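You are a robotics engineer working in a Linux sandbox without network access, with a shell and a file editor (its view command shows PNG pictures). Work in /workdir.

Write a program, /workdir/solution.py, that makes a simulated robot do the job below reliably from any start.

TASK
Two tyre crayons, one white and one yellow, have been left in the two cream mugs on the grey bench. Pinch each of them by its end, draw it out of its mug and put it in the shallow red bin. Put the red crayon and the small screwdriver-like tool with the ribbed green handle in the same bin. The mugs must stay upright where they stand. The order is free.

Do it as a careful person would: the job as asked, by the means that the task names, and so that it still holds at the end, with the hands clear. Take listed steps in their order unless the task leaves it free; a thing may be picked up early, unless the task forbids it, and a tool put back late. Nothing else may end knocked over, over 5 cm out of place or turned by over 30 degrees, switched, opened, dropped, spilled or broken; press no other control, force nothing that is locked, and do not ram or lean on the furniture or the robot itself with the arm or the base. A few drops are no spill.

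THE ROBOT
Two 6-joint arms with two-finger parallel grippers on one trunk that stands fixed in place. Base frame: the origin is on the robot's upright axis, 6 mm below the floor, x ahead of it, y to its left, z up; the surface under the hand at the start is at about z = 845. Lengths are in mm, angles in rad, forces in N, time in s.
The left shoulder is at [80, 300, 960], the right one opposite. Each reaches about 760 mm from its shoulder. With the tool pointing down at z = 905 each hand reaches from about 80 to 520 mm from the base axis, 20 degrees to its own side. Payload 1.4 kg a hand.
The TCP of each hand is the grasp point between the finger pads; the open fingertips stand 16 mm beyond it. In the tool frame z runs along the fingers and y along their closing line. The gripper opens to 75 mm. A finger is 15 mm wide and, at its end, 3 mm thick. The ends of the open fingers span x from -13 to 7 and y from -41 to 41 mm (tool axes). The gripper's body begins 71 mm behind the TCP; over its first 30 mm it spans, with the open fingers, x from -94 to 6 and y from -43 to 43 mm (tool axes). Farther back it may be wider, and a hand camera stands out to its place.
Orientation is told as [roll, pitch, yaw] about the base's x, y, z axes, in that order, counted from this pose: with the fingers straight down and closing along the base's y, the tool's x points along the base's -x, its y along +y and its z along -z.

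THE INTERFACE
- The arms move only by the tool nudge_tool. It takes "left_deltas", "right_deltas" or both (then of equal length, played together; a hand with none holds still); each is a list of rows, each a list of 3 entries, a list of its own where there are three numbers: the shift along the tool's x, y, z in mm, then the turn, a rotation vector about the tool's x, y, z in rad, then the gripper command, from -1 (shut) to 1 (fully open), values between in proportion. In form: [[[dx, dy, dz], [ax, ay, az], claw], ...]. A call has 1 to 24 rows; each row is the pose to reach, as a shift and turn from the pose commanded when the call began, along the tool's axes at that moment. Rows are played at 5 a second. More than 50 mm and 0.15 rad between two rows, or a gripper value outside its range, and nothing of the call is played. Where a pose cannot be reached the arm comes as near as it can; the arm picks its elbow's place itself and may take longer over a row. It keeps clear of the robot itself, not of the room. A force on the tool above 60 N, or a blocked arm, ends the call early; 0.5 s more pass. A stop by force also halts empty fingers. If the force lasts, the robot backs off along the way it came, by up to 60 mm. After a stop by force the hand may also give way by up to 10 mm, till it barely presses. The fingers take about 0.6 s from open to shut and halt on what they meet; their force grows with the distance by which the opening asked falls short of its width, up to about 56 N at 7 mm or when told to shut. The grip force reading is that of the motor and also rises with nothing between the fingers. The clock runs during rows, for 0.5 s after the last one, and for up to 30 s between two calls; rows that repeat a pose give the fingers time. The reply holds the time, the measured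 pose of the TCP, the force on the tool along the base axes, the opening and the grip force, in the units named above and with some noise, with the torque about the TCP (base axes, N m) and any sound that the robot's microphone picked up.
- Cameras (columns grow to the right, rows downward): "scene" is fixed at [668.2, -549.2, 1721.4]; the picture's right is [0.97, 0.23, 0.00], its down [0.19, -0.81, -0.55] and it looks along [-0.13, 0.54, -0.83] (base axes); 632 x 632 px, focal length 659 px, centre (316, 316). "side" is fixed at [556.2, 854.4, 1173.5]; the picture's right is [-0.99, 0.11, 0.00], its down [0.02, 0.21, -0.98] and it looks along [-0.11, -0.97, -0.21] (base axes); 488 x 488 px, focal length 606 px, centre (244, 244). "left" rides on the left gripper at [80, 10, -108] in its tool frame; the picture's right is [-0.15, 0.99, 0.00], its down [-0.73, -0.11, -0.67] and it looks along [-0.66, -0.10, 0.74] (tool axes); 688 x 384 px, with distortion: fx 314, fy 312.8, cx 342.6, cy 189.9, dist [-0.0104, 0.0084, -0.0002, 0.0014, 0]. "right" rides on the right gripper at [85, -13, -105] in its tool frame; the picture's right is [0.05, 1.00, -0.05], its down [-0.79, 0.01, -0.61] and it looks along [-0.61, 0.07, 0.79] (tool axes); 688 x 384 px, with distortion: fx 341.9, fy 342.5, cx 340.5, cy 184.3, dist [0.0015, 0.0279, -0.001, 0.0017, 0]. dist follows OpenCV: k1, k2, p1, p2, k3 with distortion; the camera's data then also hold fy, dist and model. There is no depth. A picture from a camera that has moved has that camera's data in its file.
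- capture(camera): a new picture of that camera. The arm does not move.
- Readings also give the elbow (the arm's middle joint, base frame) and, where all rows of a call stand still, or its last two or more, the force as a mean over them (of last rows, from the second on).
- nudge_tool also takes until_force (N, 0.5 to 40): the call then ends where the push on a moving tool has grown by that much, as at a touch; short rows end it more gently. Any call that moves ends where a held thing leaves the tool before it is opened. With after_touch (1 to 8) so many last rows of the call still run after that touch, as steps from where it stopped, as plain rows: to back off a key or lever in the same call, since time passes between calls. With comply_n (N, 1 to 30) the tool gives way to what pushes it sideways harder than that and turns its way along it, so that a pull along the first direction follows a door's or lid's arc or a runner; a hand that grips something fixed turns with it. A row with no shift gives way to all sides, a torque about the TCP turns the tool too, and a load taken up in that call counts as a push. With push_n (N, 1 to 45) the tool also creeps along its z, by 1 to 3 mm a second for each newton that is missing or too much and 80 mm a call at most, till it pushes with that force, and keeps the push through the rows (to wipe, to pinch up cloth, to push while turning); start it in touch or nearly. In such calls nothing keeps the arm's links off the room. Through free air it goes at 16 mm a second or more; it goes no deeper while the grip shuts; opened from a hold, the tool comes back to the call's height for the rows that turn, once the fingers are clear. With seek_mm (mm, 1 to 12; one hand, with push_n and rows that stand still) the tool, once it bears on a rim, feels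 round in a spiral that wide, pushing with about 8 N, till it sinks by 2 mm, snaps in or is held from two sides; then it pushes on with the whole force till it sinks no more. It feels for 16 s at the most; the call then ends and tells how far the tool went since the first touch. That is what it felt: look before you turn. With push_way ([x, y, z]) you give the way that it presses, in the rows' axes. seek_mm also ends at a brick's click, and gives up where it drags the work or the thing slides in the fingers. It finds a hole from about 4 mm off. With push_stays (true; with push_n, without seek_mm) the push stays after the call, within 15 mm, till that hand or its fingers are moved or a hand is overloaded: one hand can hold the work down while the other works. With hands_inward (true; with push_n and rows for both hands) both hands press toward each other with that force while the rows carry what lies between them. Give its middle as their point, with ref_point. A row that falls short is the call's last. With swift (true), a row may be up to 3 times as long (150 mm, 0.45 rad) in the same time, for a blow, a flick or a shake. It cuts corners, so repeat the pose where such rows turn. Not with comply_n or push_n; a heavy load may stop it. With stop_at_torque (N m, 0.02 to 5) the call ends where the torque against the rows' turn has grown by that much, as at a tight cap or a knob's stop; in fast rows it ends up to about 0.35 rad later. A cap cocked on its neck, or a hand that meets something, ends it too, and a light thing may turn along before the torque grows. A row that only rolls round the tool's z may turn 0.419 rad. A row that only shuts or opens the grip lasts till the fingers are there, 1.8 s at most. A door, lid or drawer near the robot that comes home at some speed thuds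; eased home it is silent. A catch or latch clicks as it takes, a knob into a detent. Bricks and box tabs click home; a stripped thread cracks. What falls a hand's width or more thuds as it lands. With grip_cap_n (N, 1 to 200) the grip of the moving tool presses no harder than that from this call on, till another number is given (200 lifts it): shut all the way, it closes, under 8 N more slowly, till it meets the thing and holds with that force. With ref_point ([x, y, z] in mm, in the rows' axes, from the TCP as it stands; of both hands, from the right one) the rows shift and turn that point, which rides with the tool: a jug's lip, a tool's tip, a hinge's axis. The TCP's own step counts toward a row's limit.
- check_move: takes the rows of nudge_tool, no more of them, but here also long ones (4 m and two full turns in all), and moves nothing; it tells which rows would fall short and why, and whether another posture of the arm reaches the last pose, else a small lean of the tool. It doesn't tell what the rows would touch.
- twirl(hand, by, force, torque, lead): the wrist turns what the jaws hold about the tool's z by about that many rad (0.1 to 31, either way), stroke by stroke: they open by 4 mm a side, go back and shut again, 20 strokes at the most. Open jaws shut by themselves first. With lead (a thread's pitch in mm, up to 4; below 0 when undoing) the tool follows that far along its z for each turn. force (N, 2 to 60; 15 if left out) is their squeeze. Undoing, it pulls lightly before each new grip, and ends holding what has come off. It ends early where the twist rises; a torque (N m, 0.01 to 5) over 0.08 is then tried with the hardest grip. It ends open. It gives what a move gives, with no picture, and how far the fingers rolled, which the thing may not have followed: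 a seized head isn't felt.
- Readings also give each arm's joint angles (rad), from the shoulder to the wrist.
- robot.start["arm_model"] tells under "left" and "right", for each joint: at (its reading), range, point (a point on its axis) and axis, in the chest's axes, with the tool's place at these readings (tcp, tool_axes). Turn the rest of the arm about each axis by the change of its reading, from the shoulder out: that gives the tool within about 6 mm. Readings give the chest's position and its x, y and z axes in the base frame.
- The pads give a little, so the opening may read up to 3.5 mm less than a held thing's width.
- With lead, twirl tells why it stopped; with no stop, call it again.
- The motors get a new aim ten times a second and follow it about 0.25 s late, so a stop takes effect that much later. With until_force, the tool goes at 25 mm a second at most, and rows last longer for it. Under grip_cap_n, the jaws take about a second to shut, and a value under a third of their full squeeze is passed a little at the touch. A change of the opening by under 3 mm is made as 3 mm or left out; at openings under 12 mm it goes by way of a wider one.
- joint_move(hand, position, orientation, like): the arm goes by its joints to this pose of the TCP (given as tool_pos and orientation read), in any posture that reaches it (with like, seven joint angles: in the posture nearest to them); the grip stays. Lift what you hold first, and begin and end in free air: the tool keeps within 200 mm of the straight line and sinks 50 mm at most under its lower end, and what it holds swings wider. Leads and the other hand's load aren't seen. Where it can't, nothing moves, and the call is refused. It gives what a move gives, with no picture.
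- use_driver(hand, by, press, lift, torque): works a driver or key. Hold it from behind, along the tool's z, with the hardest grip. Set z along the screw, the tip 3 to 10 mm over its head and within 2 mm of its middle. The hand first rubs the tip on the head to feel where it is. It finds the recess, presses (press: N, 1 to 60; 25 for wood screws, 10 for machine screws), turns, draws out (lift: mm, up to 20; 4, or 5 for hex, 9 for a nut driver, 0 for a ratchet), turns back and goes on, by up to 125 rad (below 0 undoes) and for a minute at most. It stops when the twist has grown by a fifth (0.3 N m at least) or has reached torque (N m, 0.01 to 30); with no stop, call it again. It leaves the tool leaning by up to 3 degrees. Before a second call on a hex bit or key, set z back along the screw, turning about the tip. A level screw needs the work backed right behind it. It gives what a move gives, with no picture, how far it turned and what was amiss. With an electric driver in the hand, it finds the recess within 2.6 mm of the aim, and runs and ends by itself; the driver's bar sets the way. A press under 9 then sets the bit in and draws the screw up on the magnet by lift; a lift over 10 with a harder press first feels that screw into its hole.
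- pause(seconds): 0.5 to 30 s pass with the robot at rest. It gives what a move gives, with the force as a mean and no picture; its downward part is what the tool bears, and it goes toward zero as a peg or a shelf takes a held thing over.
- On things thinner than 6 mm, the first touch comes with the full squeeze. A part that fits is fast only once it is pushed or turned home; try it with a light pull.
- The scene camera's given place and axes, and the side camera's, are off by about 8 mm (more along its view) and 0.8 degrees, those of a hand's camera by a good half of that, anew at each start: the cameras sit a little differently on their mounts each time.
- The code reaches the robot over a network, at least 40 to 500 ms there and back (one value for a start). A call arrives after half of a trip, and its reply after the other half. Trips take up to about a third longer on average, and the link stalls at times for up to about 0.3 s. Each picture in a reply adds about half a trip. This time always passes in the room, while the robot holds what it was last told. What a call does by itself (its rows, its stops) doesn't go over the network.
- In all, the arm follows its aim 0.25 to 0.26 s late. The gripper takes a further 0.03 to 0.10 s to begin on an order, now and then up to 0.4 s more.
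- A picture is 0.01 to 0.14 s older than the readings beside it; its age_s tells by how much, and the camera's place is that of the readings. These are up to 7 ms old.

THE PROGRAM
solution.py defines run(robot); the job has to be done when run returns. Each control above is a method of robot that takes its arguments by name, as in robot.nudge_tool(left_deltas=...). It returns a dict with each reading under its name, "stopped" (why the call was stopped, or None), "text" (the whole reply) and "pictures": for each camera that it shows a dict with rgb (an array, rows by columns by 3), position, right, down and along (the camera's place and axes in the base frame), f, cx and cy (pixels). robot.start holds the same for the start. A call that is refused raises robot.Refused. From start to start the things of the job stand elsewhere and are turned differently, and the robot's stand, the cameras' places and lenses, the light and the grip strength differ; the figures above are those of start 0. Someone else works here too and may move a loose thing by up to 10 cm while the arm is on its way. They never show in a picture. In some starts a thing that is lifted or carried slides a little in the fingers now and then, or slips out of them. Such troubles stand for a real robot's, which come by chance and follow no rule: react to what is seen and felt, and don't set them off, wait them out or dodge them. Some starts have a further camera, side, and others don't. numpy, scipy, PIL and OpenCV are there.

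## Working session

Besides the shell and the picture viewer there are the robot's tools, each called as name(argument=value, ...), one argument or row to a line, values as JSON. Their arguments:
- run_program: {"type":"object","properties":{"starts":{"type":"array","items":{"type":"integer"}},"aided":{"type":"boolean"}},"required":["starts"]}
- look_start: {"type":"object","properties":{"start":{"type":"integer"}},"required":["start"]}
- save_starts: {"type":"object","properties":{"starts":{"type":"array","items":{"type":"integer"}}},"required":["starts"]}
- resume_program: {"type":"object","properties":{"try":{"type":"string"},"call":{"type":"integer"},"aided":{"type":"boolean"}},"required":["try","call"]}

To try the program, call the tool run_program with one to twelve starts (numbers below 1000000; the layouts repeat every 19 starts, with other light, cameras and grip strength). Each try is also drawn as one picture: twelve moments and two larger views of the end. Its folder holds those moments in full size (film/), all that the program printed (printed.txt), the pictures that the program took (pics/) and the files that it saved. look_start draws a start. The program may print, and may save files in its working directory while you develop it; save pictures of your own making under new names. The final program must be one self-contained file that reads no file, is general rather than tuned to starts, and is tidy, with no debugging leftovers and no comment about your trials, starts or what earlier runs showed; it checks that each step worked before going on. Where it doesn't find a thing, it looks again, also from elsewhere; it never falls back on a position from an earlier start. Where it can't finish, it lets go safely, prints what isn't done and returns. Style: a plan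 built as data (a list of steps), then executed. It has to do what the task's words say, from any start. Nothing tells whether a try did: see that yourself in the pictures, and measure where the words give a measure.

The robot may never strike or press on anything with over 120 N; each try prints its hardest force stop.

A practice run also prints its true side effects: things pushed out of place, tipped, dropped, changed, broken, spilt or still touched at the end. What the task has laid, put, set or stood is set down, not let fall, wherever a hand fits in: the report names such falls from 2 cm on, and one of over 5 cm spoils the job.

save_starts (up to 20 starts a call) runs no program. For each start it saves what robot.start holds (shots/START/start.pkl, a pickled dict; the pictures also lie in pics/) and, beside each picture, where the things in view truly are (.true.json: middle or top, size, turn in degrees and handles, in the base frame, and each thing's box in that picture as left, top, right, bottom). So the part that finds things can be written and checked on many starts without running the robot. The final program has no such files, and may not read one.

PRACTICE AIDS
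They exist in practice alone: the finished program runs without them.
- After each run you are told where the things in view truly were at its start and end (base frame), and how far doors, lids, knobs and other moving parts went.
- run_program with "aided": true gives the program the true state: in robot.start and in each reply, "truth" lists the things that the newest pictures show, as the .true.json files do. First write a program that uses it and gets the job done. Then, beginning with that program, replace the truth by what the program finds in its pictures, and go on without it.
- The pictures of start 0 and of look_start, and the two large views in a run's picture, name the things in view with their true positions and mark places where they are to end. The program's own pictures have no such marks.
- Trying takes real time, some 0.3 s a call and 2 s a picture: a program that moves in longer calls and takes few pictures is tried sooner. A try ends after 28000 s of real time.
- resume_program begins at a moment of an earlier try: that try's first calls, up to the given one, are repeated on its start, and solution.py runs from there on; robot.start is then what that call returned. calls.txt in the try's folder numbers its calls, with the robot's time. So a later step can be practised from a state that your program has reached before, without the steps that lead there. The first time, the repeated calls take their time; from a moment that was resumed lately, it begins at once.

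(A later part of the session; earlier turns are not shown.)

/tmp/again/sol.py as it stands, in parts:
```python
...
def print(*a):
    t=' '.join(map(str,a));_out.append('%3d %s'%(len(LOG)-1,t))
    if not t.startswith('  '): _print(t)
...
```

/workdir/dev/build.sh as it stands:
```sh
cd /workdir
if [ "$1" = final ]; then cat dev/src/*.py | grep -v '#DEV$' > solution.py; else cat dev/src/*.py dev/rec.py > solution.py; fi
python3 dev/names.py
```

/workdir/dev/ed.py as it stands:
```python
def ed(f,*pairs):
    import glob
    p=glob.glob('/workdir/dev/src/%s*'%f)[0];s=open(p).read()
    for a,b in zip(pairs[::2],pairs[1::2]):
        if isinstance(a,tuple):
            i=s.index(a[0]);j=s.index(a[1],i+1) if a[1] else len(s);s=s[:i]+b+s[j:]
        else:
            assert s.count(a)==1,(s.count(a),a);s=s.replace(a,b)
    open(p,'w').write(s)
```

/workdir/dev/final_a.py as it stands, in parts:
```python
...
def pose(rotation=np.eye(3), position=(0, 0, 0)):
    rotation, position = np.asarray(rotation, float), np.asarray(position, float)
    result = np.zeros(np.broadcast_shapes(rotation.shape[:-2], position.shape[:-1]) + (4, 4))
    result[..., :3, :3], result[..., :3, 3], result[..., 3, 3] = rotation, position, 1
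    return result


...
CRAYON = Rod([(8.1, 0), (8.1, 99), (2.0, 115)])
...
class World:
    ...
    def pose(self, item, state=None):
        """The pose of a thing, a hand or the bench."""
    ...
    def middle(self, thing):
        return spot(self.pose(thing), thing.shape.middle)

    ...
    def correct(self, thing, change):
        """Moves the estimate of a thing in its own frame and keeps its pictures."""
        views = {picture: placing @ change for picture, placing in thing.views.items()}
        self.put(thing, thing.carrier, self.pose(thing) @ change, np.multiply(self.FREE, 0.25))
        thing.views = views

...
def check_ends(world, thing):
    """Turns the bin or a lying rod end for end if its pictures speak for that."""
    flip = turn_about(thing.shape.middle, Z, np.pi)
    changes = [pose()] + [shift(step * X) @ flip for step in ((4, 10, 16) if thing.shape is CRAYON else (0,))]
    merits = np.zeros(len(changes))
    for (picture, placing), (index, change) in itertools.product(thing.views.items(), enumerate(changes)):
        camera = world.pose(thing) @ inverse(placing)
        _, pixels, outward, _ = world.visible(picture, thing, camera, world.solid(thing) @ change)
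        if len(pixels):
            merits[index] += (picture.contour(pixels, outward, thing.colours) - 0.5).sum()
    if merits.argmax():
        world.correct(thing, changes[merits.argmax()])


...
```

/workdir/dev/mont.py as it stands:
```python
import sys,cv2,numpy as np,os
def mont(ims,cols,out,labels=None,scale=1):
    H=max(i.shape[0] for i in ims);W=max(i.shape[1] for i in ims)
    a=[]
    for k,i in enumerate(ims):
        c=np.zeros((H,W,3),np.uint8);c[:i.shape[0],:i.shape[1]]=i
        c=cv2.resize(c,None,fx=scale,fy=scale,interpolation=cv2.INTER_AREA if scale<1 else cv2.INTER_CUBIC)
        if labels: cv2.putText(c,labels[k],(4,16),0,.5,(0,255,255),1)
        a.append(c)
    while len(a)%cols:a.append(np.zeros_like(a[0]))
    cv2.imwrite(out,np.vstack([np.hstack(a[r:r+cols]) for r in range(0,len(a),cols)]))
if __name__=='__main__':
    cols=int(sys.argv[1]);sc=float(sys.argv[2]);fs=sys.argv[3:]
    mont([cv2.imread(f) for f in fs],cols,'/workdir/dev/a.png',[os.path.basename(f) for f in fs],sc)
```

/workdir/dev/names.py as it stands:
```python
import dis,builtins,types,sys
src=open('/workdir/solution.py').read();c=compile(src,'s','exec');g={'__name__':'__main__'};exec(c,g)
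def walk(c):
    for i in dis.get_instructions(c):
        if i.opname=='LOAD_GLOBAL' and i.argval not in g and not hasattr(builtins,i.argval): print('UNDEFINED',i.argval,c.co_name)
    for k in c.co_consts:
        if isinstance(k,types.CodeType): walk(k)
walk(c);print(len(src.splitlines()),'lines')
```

run_program(
  starts=[1000,1001,1002,1003,1004,1005,1006,1007,1008,1009],
)

```text
start 1000: the program ran to its end; ended at 447 s after 258 calls; force stops 0; side effects: none; picture: runs/036_start1000/film.png
truly, at the start (base frame, mm): tyre crayon middle [486.0, 258.0, 855.0], turned 136.0 degrees; parts bin middle [635.0, -70.0, 870.0], turned 149.0 degrees; tyre crayon middle [649.0, 196.0, 911.0], turned -172.0 degrees; valve core driver middle [406.0, -235.0, 858.0], turned -104.0 degrees; tyre crayon middle [673.0, -258.0, 911.0], turned -83.0 degrees; mug middle [667.0, 180.0, 894.0], turned -80.0 degrees; mug middle [653.0, -250.0, 894.0], turned -153.0 degrees; funnel middle [537.0, -562.0, 909.0], turned 99.0 degrees; brake disc middle [684.0, 470.0, 870.0], turned -57.0 degrees; oil filter middle [789.0, -318.0, 893.0], turned -111.0 degrees; oil filter middle [776.0, 157.0, 893.0], turned -117.0 degrees
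truly, at the end (base frame, mm): tyre crayon middle [629.0, -59.0, 858.0], turned 127.0 degrees; parts bin middle [638.0, -67.0, 870.0], turned 149.0 degrees; tyre crayon middle [655.0, -67.0, 857.0], turned 127.0 degrees; valve core driver middle [659.0, -35.0, 860.0], turned 149.0 degrees; tyre crayon middle [628.0, -91.0, 857.0], turned 134.0 degrees; mug middle [667.0, 180.0, 894.0], turned -80.0 degrees; mug middle [653.0, -250.0, 894.0], turned -153.0 degrees; funnel middle [537.0, -562.0, 909.0], turned 99.0 degrees

start 1001: the program ran to its end; ended at 558 s after 326 calls; force stops 0; side effects: none; picture: runs/036_start1001/film.png
truly, at the start (base frame, mm): tyre crayon middle [596.0, 317.0, 855.0], turned 79.0 degrees; parts bin middle [599.0, -30.0, 870.0], turned 104.0 degrees; tyre crayon middle [458.0, 237.0, 910.0], turned 125.0 degrees; valve core driver middle [459.0, -260.0, 857.0], turned -63.0 degrees; tyre crayon middle [474.0, -48.0, 910.0], turned -100.0 degrees; mug middle [452.0, 209.0, 894.0], turned -124.0 degrees; mug middle [454.0, -31.0, 894.0], turned 178.0 degrees; funnel middle [439.0, -454.0, 909.0], turned 72.0 degrees; motor oil bottle middle [677.0, -453.0, 958.0], turned 127.0 degrees; lid middle [677.0, -453.0, 1062.0], turned 127.0 degrees; brake disc middle [587.0, 548.0, 869.0], turned -106.0 degrees; shop rag middle [508.0, -672.0, 848.0], its own corners [[629.0, -727.0, 847.0], [628.0, -724.0, 849.0], [390.0, -722.0, 849.0], [388.0, -725.0, 847.0]], 51% lying open; oil filter middle [769.0, -187.0, 893.0], turned -69.0 degrees; oil can middle [804.0, -401.0, 939.0], turned -81.0 degrees
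truly, at the end (base frame, mm): tyre crayon middle [612.0, -35.0, 857.0], turned 80.0 degrees; parts bin middle [597.0, -30.0, 870.0], turned 104.0 degrees; tyre crayon middle [584.0, -39.0, 857.0], turned 86.0 degrees; valve core driver middle [635.0, -27.0, 859.0], turned 96.0 degrees; tyre crayon middle [561.0, -25.0, 857.0], turned -84.0 degrees; mug middle [452.0, 209.0, 894.0], turned -124.0 degrees; mug middle [454.0, -31.0, 894.0], turned 178.0 degrees; funnel middle [439.0, -454.0, 909.0], turned 72.0 degrees; lid middle [677.0, -453.0, 1062.0], turned 127.0 degrees; motor oil bottle middle [677.0, -453.0, 958.0], turned 127.0 degrees; brake disc middle [587.0, 548.0, 869.0], turned -106.0 degrees
lift: the right arm was stopped: stopped in row 9 (right hand): the held thing left the tool; the commanded pose is now the measured one
lift: the left arm was stopped: stopped in row 6 (left hand): the held thing left the tool; the commanded pose is now the measured one
grasp: the red crayon has moved
lift: the left arm was stopped: stopped in row 6 (left hand): the held thing left the tool; the commanded pose is now the measured one
grasp: the red crayon has moved

start 1002: the program ran to its end; ended at 552 s after 270 calls; force stops 0; side effects: none; picture: runs/036_start1002/film.png
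truly, at the start (base frame, mm): tyre crayon middle [596.0, 336.0, 857.0], turned 102.0 degrees; parts bin middle [591.0, -17.0, 873.0], turned 128.0 degrees; tyre crayon middle [571.0, 178.0, 912.0], turned 14.0 degrees; valve core driver middle [438.0, -251.0, 860.0], turned 169.0 degrees; tyre crayon middle [684.0, -234.0, 912.0], turned -102.0 degrees; mug middle [559.0, 190.0, 896.0], turned 82.0 degrees; mug middle [668.0, -220.0, 896.0], turned -174.0 degrees; funnel middle [544.0, -534.0, 911.0], turned 58.0 degrees; motor oil bottle middle [704.0, -507.0, 960.0], turned 143.0 degrees; brake disc middle [638.0, 596.0, 872.0], turned -49.0 degrees; lid middle [704.0, -507.0, 1064.0], turned 143.0 degrees; oil filter middle [831.0, -216.0, 895.0], turned -100.0 degrees
truly, at the end (base frame, mm): tyre crayon middle [579.0, -15.0, 863.0], turned -84.0 degrees; parts bin middle [591.0, -16.0, 873.0], turned 128.0 degrees; tyre crayon middle [615.0, -26.0, 859.0], turned 91.0 degrees; valve core driver middle [556.0, -36.0, 862.0], turned -53.0 degrees; tyre crayon middle [595.0, -14.0, 859.0], turned 92.0 degrees; mug middle [559.0, 190.0, 896.0], turned 82.0 degrees; mug middle [668.0, -220.0, 896.0], turned -174.0 degrees; funnel middle [544.0, -534.0, 911.0], turned 58.0 degrees

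start 1003: the program ran to its end; ended at 403 s after 214 calls; force stops 0; side effects: none; picture: runs/036_start1003/film.png
truly, at the start (base frame, mm): tyre crayon middle [433.0, 325.0, 843.0], turned 132.0 degrees; parts bin middle [445.0, 4.0, 859.0], turned 172.0 degrees; tyre crayon middle [451.0, 179.0, 894.0], turned -154.0 degrees; valve core driver middle [454.0, -327.0, 846.0], turned -144.0 degrees; tyre crayon middle [598.0, -135.0, 894.0], turned 55.0 degrees; mug middle [471.0, 170.0, 882.0], turned -35.0 degrees; mug middle [606.0, -155.0, 882.0], turned -60.0 degrees; funnel middle [380.0, -460.0, 897.0], turned 58.0 degrees; brake disc middle [636.0, 441.0, 858.0], turned -59.0 degrees; oil can middle [696.0, -404.0, 928.0], turned -142.0 degrees; oil filter middle [785.0, -258.0, 881.0], turned -119.0 degrees; oil filter middle [752.0, 129.0, 881.0], turned -63.0 degrees; oil filter middle [771.0, -137.0, 881.0], turned -104.0 degrees; motor oil bottle middle [618.0, -645.0, 946.0], turned 99.0 degrees; shop rag middle [404.0, -739.0, 836.0], its own corners [[518.0, -808.0, 836.0], [518.0, -806.0, 837.0], [280.0, -777.0, 837.0], [279.0, -779.0, 836.0]], 51% lying open
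truly, at the end (base frame, mm): tyre crayon middle [440.0, 6.0, 845.0], turned 176.0 degrees; parts bin middle [446.0, 7.0, 859.0], turned 172.0 degrees; tyre crayon middle [431.0, -20.0, 845.0], turned 5.0 degrees; valve core driver middle [449.0, 29.0, 848.0], turned 172.0 degrees; tyre crayon middle [449.0, 48.0, 845.0], turned -8.0 degrees; mug middle [470.0, 170.0, 882.0], turned -35.0 degrees; mug middle [607.0, -154.0, 882.0], turned -60.0 degrees; funnel middle [380.0, -460.0, 897.0], turned 58.0 degrees; brake disc middle [636.0, 441.0, 858.0], turned -59.0 degrees; oil can middle [696.0, -404.0, 928.0], turned -142.0 degrees

start 1004: the program ran to its end; ended at 336 s after 180 calls; force stops 0; side effects: none; picture: runs/036_start1004/film.png
truly, at the start (base frame, mm): tyre crayon middle [544.0, 360.0, 838.0], turned 6.0 degrees; parts bin middle [442.0, 81.0, 854.0], turned -119.0 degrees; tyre crayon middle [518.0, 232.0, 894.0], turned -130.0 degrees; valve core driver middle [515.0, -230.0, 841.0], turned -118.0 degrees; tyre crayon middle [384.0, -169.0, 889.0], turned 14.0 degrees; mug middle [503.0, 247.0, 877.0], turned 168.0 degrees; mug middle [390.0, -181.0, 877.0], turned -51.0 degrees; funnel middle [484.0, -376.0, 892.0], turned 79.0 degrees; motor oil bottle middle [586.0, -525.0, 941.0], turned 36.0 degrees; oil filter middle [694.0, -186.0, 876.0], turned -100.0 degrees; lid middle [586.0, -525.0, 1045.0], turned 36.0 degrees; shop rag middle [484.0, -645.0, 831.0], its own corners [[603.0, -707.0, 831.0], [602.0, -704.0, 833.0], [364.0, -690.0, 833.0], [362.0, -692.0, 831.0]], 51% lying open; brake disc middle [656.0, 648.0, 853.0], turned -105.0 degrees
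truly, at the end (base frame, mm): tyre crayon middle [469.0, 70.0, 840.0], turned -115.0 degrees; parts bin middle [443.0, 81.0, 854.0], turned -119.0 degrees; tyre crayon middle [410.0, 99.0, 840.0], turned 63.0 degrees; valve core driver middle [427.0, 89.0, 843.0], turned -117.0 degrees; tyre crayon middle [441.0, 77.0, 840.0], turned 63.0 degrees; mug middle [503.0, 247.0, 877.0], turned 168.0 degrees; mug middle [390.0, -181.0, 877.0], turned -50.0 degrees; funnel middle [484.0, -376.0, 892.0], turned 79.0 degrees; lid middle [586.0, -525.0, 1045.0], turned 36.0 degrees; motor oil bottle middle [586.0, -525.0, 941.0], turned 36.0 degrees

start 1005: the program ran to its end; ended at 278 s after 176 calls; force stops 0; side effects: none; picture: runs/036_start1005/film.png
truly, at the start (base frame, mm): tyre crayon middle [378.0, 289.0, 855.0], turned -31.0 degrees; parts bin middle [495.0, 54.0, 871.0], turned -169.0 degrees; tyre crayon middle [571.0, 263.0, 911.0], turned 32.0 degrees; valve core driver middle [550.0, -237.0, 858.0], turned 111.0 degrees; tyre crayon middle [580.0, -85.0, 906.0], turned 58.0 degrees; mug middle [569.0, 242.0, 894.0], turned -60.0 degrees; mug middle [594.0, -89.0, 894.0], turned -6.0 degrees; funnel middle [477.0, -470.0, 909.0], turned 95.0 degrees; brake disc middle [498.0, 520.0, 870.0], turned -137.0 degrees; oil filter middle [789.0, -178.0, 893.0], turned -90.0 degrees; oil filter middle [777.0, 141.0, 893.0], turned -119.0 degrees; oil filter middle [814.0, 280.0, 893.0], turned -41.0 degrees; motor oil bottle middle [713.0, -574.0, 958.0], turned 107.0 degrees; oil filter middle [761.0, -43.0, 893.0], turned -38.0 degrees
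truly, at the end (base frame, mm): tyre crayon middle [486.0, 44.0, 857.0], turned 30.0 degrees; parts bin middle [495.0, 54.0, 871.0], turned -169.0 degrees; tyre crayon middle [499.0, 31.0, 857.0], turned 30.0 degrees; valve core driver middle [493.0, 73.0, 860.0], turned 17.0 degrees; tyre crayon middle [498.0, 94.0, 857.0], turned 14.0 degrees; mug middle [569.0, 242.0, 894.0], turned -60.0 degrees; mug middle [593.0, -89.0, 894.0], turned -6.0 degrees; funnel middle [477.0, -470.0, 909.0], turned 95.0 degrees; brake disc middle [498.0, 520.0, 870.0], turned -137.0 degrees

start 1006: the program ran to its end; ended at 464 s after 232 calls; force stops 0; side effects: none; picture: runs/036_start1006/film.png
truly, at the start (base frame, mm): tyre crayon middle [492.0, 324.0, 843.0], turned -24.0 degrees; parts bin middle [493.0, 19.0, 859.0], turned 31.0 degrees; tyre crayon middle [453.0, 180.0, 893.0], turned 63.0 degrees; valve core driver middle [537.0, -263.0, 845.0], turned -51.0 degrees; tyre crayon middle [693.0, -73.0, 899.0], turned 52.0 degrees; mug middle [444.0, 188.0, 882.0], turned 126.0 degrees; mug middle [705.0, -58.0, 882.0], turned 26.0 degrees; funnel middle [618.0, -442.0, 897.0], turned 112.0 degrees; brake disc middle [641.0, 540.0, 857.0], turned -73.0 degrees; oil filter middle [811.0, -183.0, 881.0], turned -77.0 degrees; motor oil bottle middle [788.0, -507.0, 946.0], turned 71.0 degrees
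truly, at the end (base frame, mm): tyre crayon middle [508.0, 13.0, 845.0], turned -149.0 degrees; parts bin middle [494.0, 19.0, 859.0], turned 31.0 degrees; tyre crayon middle [490.0, 49.0, 845.0], turned -148.0 degrees; valve core driver middle [491.0, 26.0, 847.0], turned 32.0 degrees; tyre crayon middle [505.0, -13.0, 845.0], turned 24.0 degrees; mug middle [443.0, 188.0, 882.0], turned 126.0 degrees; mug middle [705.0, -58.0, 882.0], turned 26.0 degrees; funnel middle [618.0, -442.0, 897.0], turned 112.0 degrees
stand_up: the left arm cannot reach that far

start 1007: the program ran to its end; ended at 488 s after 258 calls; force stops 0; side effects: none; picture: runs/036_start1007/film.png
truly, at the start (base frame, mm): tyre crayon middle [516.0, 230.0, 854.0], turned -119.0 degrees; parts bin middle [660.0, 54.0, 870.0], turned -5.0 degrees; tyre crayon middle [587.0, 172.0, 909.0], turned -107.0 degrees; valve core driver middle [716.0, -286.0, 856.0], turned -143.0 degrees; tyre crayon middle [704.0, -117.0, 909.0], turned -74.0 degrees; mug middle [612.0, 189.0, 893.0], turned 10.0 degrees; mug middle [677.0, -110.0, 893.0], turned -160.0 degrees; funnel middle [407.0, -516.0, 908.0], turned 63.0 degrees; brake disc middle [542.0, 530.0, 868.0], turned -106.0 degrees; motor oil bottle middle [657.0, -576.0, 957.0], turned 102.0 degrees; oil filter middle [786.0, 210.0, 892.0], turned -91.0 degrees; lid middle [657.0, -576.0, 1061.0], turned 102.0 degrees
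truly, at the end (base frame, mm): tyre crayon middle [671.0, 53.0, 877.0], turned -156.0 degrees; parts bin middle [661.0, 55.0, 870.0], turned -4.0 degrees; tyre crayon middle [683.0, 36.0, 856.0], turned -150.0 degrees; valve core driver middle [668.0, 96.0, 859.0], turned 176.0 degrees; tyre crayon middle [637.0, 56.0, 865.0], turned -44.0 degrees; mug middle [612.0, 189.0, 893.0], turned 11.0 degrees; mug middle [678.0, -110.0, 893.0], turned -160.0 degrees; funnel middle [407.0, -516.0, 908.0], turned 63.0 degrees; brake disc middle [542.0, 530.0, 868.0], turned -106.0 degrees

start 1008: the program ran to its end; ended at 563 s after 263 calls; force stops 0; side effects: none; picture: runs/036_start1008/film.png
truly, at the start (base frame, mm): tyre crayon middle [474.0, 386.0, 844.0], turned -35.0 degrees; parts bin middle [489.0, 111.0, 860.0], turned -166.0 degrees; tyre crayon middle [528.0, 267.0, 899.0], turned 90.0 degrees; valve core driver middle [523.0, -215.0, 847.0], turned 70.0 degrees; tyre crayon middle [504.0, -10.0, 895.0], turned -95.0 degrees; mug middle [515.0, 259.0, 883.0], turned 163.0 degrees; mug middle [492.0, -17.0, 883.0], turned -140.0 degrees; funnel middle [525.0, -443.0, 898.0], turned 44.0 degrees; oil filter middle [626.0, -137.0, 882.0], turned -92.0 degrees; motor oil bottle middle [638.0, -460.0, 947.0], turned 96.0 degrees; brake disc middle [574.0, 624.0, 859.0], turned -98.0 degrees; lid middle [638.0, -460.0, 1051.0], turned 96.0 degrees; shop rag middle [506.0, -650.0, 837.0], its own corners [[625.0, -708.0, 837.0], [625.0, -706.0, 838.0], [386.0, -699.0, 838.0], [385.0, -701.0, 837.0]], 51% lying open; oil filter middle [644.0, -1.0, 882.0], turned -52.0 degrees; oil can middle [775.0, -390.0, 929.0], turned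 -46.0 degrees; oil filter middle [643.0, 350.0, 882.0], turned -107.0 degrees
truly, at the end (base frame, mm): tyre crayon middle [483.0, 119.0, 846.0], turned 13.0 degrees; parts bin middle [488.0, 110.0, 860.0], turned -165.0 degrees; tyre crayon middle [479.0, 136.0, 846.0], turned 13.0 degrees; valve core driver middle [494.0, 77.0, 849.0], turned 1.0 degrees; tyre crayon middle [503.0, 96.0, 846.0], turned 178.0 degrees; mug middle [515.0, 259.0, 883.0], turned 163.0 degrees; mug middle [491.0, -18.0, 883.0], turned -140.0 degrees; funnel middle [525.0, -443.0, 898.0], turned 44.0 degrees; lid middle [638.0, -460.0, 1051.0], turned 96.0 degrees; oil filter middle [643.0, 350.0, 882.0], turned -107.0 degrees; motor oil bottle middle [638.0, -460.0, 947.0], turned 96.0 degrees; oil filter middle [626.0, -137.0, 882.0], turned -92.0 degrees

start 1009: the program ran to its end; ended at 454 s after 232 calls; force stops 0; side effects: none; picture: runs/036_start1009/film.png
truly, at the start (base frame, mm): tyre crayon middle [521.0, 208.0, 841.0], turned -174.0 degrees; parts bin middle [670.0, -19.0, 856.0], turned -82.0 degrees; tyre crayon middle [494.0, 76.0, 897.0], turned 14.0 degrees; valve core driver middle [399.0, -269.0, 843.0], turned 179.0 degrees; tyre crayon middle [589.0, -238.0, 896.0], turned 129.0 degrees; mug middle [495.0, 54.0, 880.0], turned -52.0 degrees; mug middle [615.0, -234.0, 880.0], turned 49.0 degrees; funnel middle [410.0, -560.0, 895.0], turned 142.0 degrees; motor oil bottle middle [567.0, -560.0, 944.0], turned 71.0 degrees; brake disc middle [647.0, 536.0, 855.0], turned -75.0 degrees; oil can middle [708.0, -476.0, 925.0], turned -141.0 degrees; lid middle [567.0, -560.0, 1048.0], turned 71.0 degrees; oil filter middle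 [818.0, -311.0, 879.0], turned -47.0 degrees; oil filter middle [815.0, 226.0, 879.0], turned -132.0 degrees; shop rag middle [430.0, -736.0, 834.0], its own corners [[546.0, -801.0, 833.0], [546.0, -798.0, 835.0], [308.0, -777.0, 835.0], [307.0, -779.0, 833.0]], 51% lying open; oil filter middle [830.0, -208.0, 879.0], turned -140.0 degrees
truly, at the end (base frame, mm): tyre crayon middle [685.0, -26.0, 847.0], turned 89.0 degrees; parts bin middle [668.0, -18.0, 856.0], turned -82.0 degrees; tyre crayon middle [662.0, 4.0, 842.0], turned -122.0 degrees; valve core driver middle [704.0, -2.0, 845.0], turned 90.0 degrees; tyre crayon middle [625.0, -12.0, 850.0], turned -82.0 degrees; mug middle [495.0, 54.0, 880.0], turned -52.0 degrees; mug middle [615.0, -234.0, 880.0], turned 49.0 degrees; funnel middle [410.0, -560.0, 895.0], turned 142.0 degrees; lid middle [567.0, -560.0, 1048.0], turned 71.0 degrees; motor oil bottle middle [567.0, -560.0, 944.0], turned 71.0 degrees
grasp: the red crayon has moved
grasp: the red crayon has moved
grasp: the red crayon has moved
grasp: the red crayon has moved
```

```bash
cd /workdir && cat dev/ends.py && python3 dev/ends.py 036; ls runs/036_start1007 runs/036_start1007/film
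```

```text
"""ends.py RUNPREFIX: the bin in the last scene picture of each try"""
import sys,glob,json,cv2,numpy as np
sys.path.insert(0,'/workdir/dev')
from mont import mont
ims=[];names=[]
for a in sys.argv[1:]:
  for d in sorted(glob.glob('/workdir/runs/'+a+'*')):
    f=sorted(glob.glob(d+'/pics/*_scene.png'),key=lambda f:int(f.split('/')[-1].split('_')[0]))[-1];im=cv2.imread(f);b,g,r=np.moveaxis(np.log(cv2.GaussianBlur(im,(0,0),1)+8.0),-1,0)
    m=((r-g>.55)&(g-b<.4)).astype(np.uint8);n,l,s,c=cv2.connectedComponentsWithStats(cv2.morphologyEx(m,cv2.MORPH_CLOSE,np.ones((9,9))))
    k=1+s[1:,4].argmax();x,y,w,h=s[k,:4];z=int(max(w,h)*1.25)
    ims.append(cv2.resize(cv2.getRectSubPix(im,(z,z),(x+w/2,y+h/2)),(300,300),interpolation=cv2.INTER_CUBIC));names.append(d.split('start')[1])
mont(ims,4,'/workdir/dev/a.png',names)
runs/036_start1007:
calls.txt
film
film.png
pics
printed.txt
solution.py

runs/036_start1007/film:
00_0s.png
01_22s.png
02_57s.png
03_114s.png
04_146s.png
05_198s.png
06_227s.png
07_306s.png
08_359s.png
09_410s.png
10_487s.png
11_488s.png
```

View /workdir/dev/a.png

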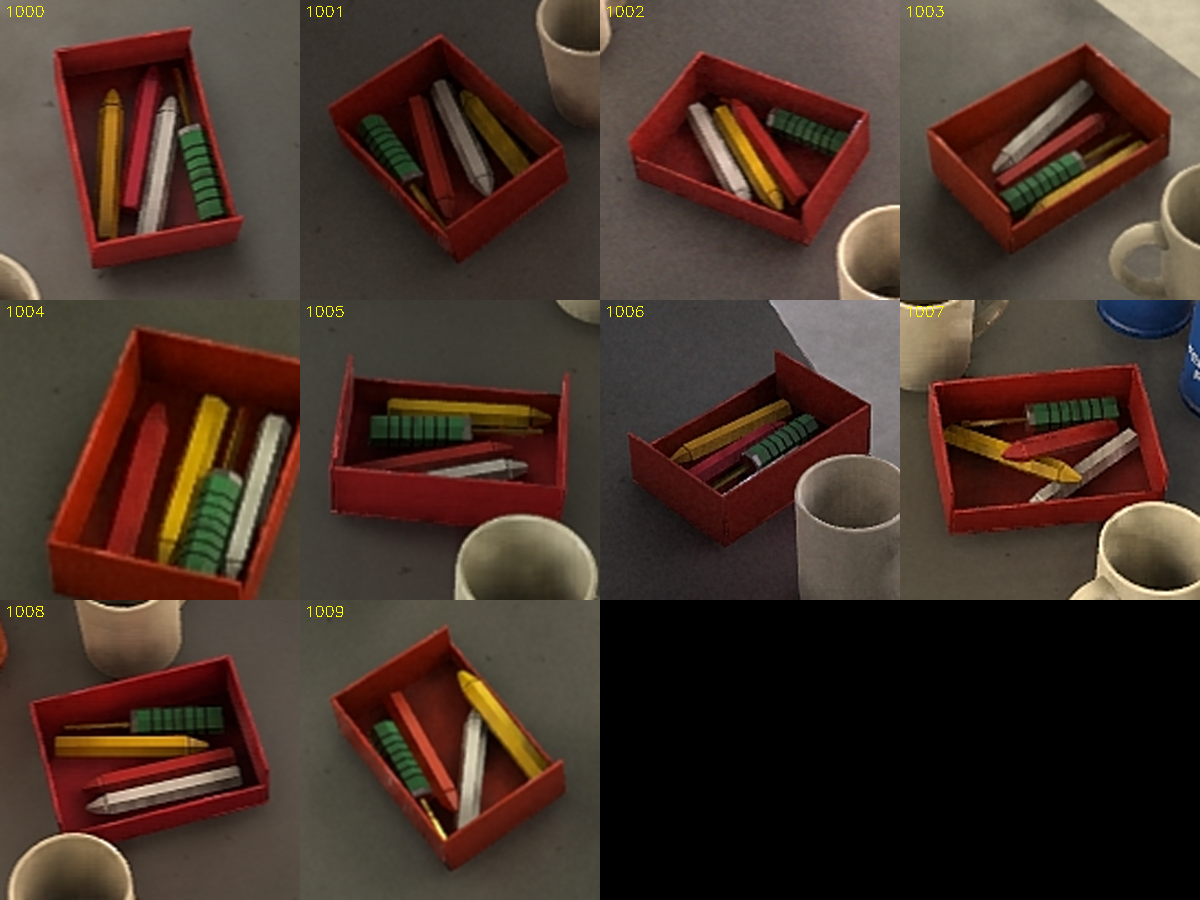

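View /workdir/runs/036_start1007/film.png

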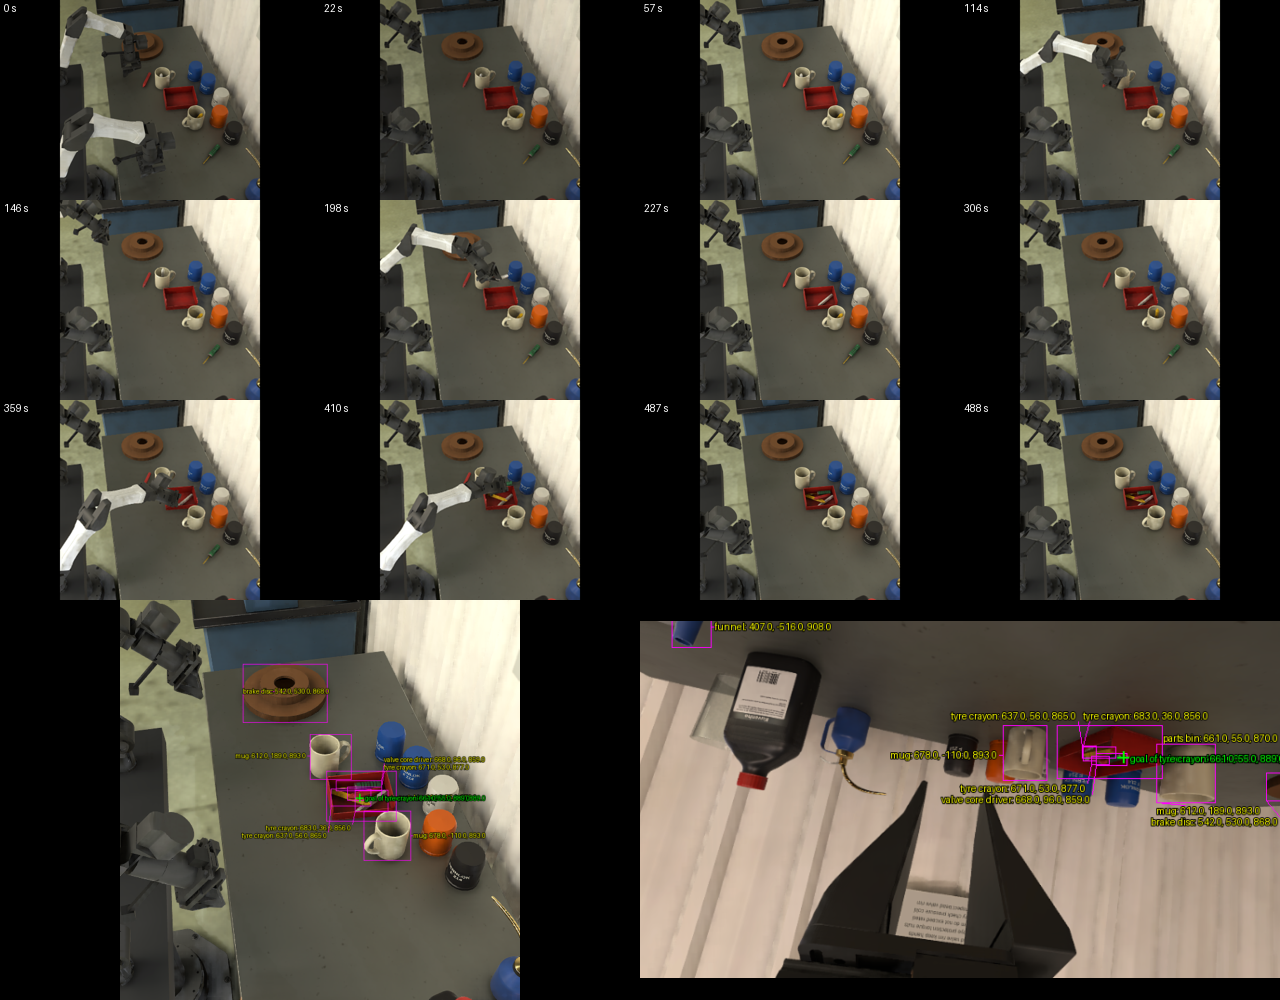

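```bash
cd /workdir && sh dev/build.sh && ls runs/036_start1009/pics | grep png | tail -32 | tr '\n' ' '
```

```text
1747 lines
158_right.png 160_right.png 162_right.png 177_scene.png 178_scene.png 180_right.png 182_right.png 184_right.png 194_right.png 196_right.png 201_right.png 208_scene.png 210_right.png 212_scene.png 214_left.png 217_scene.png 219_left.png 221_left.png 224_scene.png 226_left.png 229_scene.png 231_left.png 234_scene.png 236_left.png 238_left.png 241_left.png 248_left.png 250_left.png 253_left.png 264_scene.png 265_scene.png 266_scene.png 
```

run_program(
  starts=[1009,1001],
  aided=true,
)

```text
start 1009: the program ran to its end; ended at 414 s after 230 calls; force stops 0; side effects: none; picture: runs/037_start1009/film.png
truly, at the start (base frame, mm): tyre crayon middle [521.0, 208.0, 841.0], turned -174.0 degrees; parts bin middle [670.0, -19.0, 856.0], turned -82.0 degrees; tyre crayon middle [494.0, 76.0, 897.0], turned 14.0 degrees; valve core driver middle [399.0, -269.0, 843.0], turned 179.0 degrees; tyre crayon middle [589.0, -238.0, 896.0], turned 129.0 degrees; mug middle [495.0, 54.0, 880.0], turned -52.0 degrees; mug middle [615.0, -234.0, 880.0], turned 49.0 degrees; funnel middle [410.0, -560.0, 895.0], turned 142.0 degrees; motor oil bottle middle [567.0, -560.0, 944.0], turned 71.0 degrees; brake disc middle [647.0, 536.0, 855.0], turned -75.0 degrees; oil can middle [708.0, -476.0, 925.0], turned -141.0 degrees; lid middle [567.0, -560.0, 1048.0], turned 71.0 degrees; oil filter middle [818.0, -311.0, 879.0], turned -47.0 degrees; oil filter middle [815.0, 226.0, 879.0], turned -132.0 degrees; shop rag middle [430.0, -736.0, 834.0], its own corners [[546.0, -801.0, 833.0], [546.0, -798.0, 835.0], [308.0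, -777.0, 835.0], [307.0, -779.0, 833.0]], 51% lying open; oil filter middle [830.0, -208.0, 879.0], turned -140.0 degrees
truly, at the end (base frame, mm): tyre crayon middle [684.0, -32.0, 842.0], turned 79.0 degrees; parts bin middle [671.0, -19.0, 856.0], turned -84.0 degrees; tyre crayon middle [669.0, -1.0, 842.0], turned -114.0 degrees; valve core driver middle [709.0, -12.0, 845.0], turned 96.0 degrees; tyre crayon middle [632.0, -18.0, 842.0], turned -87.0 degrees; mug middle [495.0, 54.0, 880.0], turned -52.0 degrees; mug middle [615.0, -234.0, 880.0], turned 49.0 degrees; funnel middle [410.0, -560.0, 895.0], turned 142.0 degrees; lid middle [567.0, -560.0, 1048.0], turned 71.0 degrees; motor oil bottle middle [567.0, -560.0, 944.0], turned 71.0 degrees

start 1001: the program ran to its end; ended at 437 s after 266 calls; force stops 0; side effects: none; picture: runs/037_start1001/film.png
truly, at the start (base frame, mm): tyre crayon middle [596.0, 317.0, 855.0], turned 79.0 degrees; parts bin middle [599.0, -30.0, 870.0], turned 104.0 degrees; tyre crayon middle [458.0, 237.0, 910.0], turned 125.0 degrees; valve core driver middle [459.0, -260.0, 857.0], turned -63.0 degrees; tyre crayon middle [474.0, -48.0, 910.0], turned -100.0 degrees; mug middle [452.0, 209.0, 894.0], turned -124.0 degrees; mug middle [454.0, -31.0, 894.0], turned 178.0 degrees; funnel middle [439.0, -454.0, 909.0], turned 72.0 degrees; motor oil bottle middle [677.0, -453.0, 958.0], turned 127.0 degrees; lid middle [677.0, -453.0, 1062.0], turned 127.0 degrees; brake disc middle [587.0, 548.0, 869.0], turned -106.0 degrees; shop rag middle [508.0, -672.0, 848.0], its own corners [[629.0, -727.0, 847.0], [628.0, -724.0, 849.0], [390.0, -722.0, 849.0], [388.0, -725.0, 847.0]],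 51% lying open; oil filter middle [769.0, -187.0, 893.0], turned -69.0 degrees; oil can middle [804.0, -401.0, 939.0], turned -81.0 degrees
truly, at the end (base frame, mm): tyre crayon middle [605.0, -19.0, 857.0], turned 90.0 degrees; parts bin middle [605.0, -30.0, 870.0], turned 103.0 degrees; tyre crayon middle [585.0, -48.0, 857.0], turned 87.0 degrees; valve core driver middle [625.0, -27.0, 859.0], turned 98.0 degrees; tyre crayon middle [642.0, -11.0, 857.0], turned -77.0 degrees; mug middle [452.0, 209.0, 894.0], turned -124.0 degrees; mug middle [454.0, -31.0, 894.0], turned 178.0 degrees; funnel middle [439.0, -454.0, 909.0], turned 72.0 degrees; lid middle [677.0, -453.0, 1062.0], turned 127.0 degrees; motor oil bottle middle [677.0, -453.0, 958.0], turned 127.0 degrees; brake disc middle [587.0, 548.0, 869.0], turned -106.0 degrees
grasp: the red crayon has moved
```

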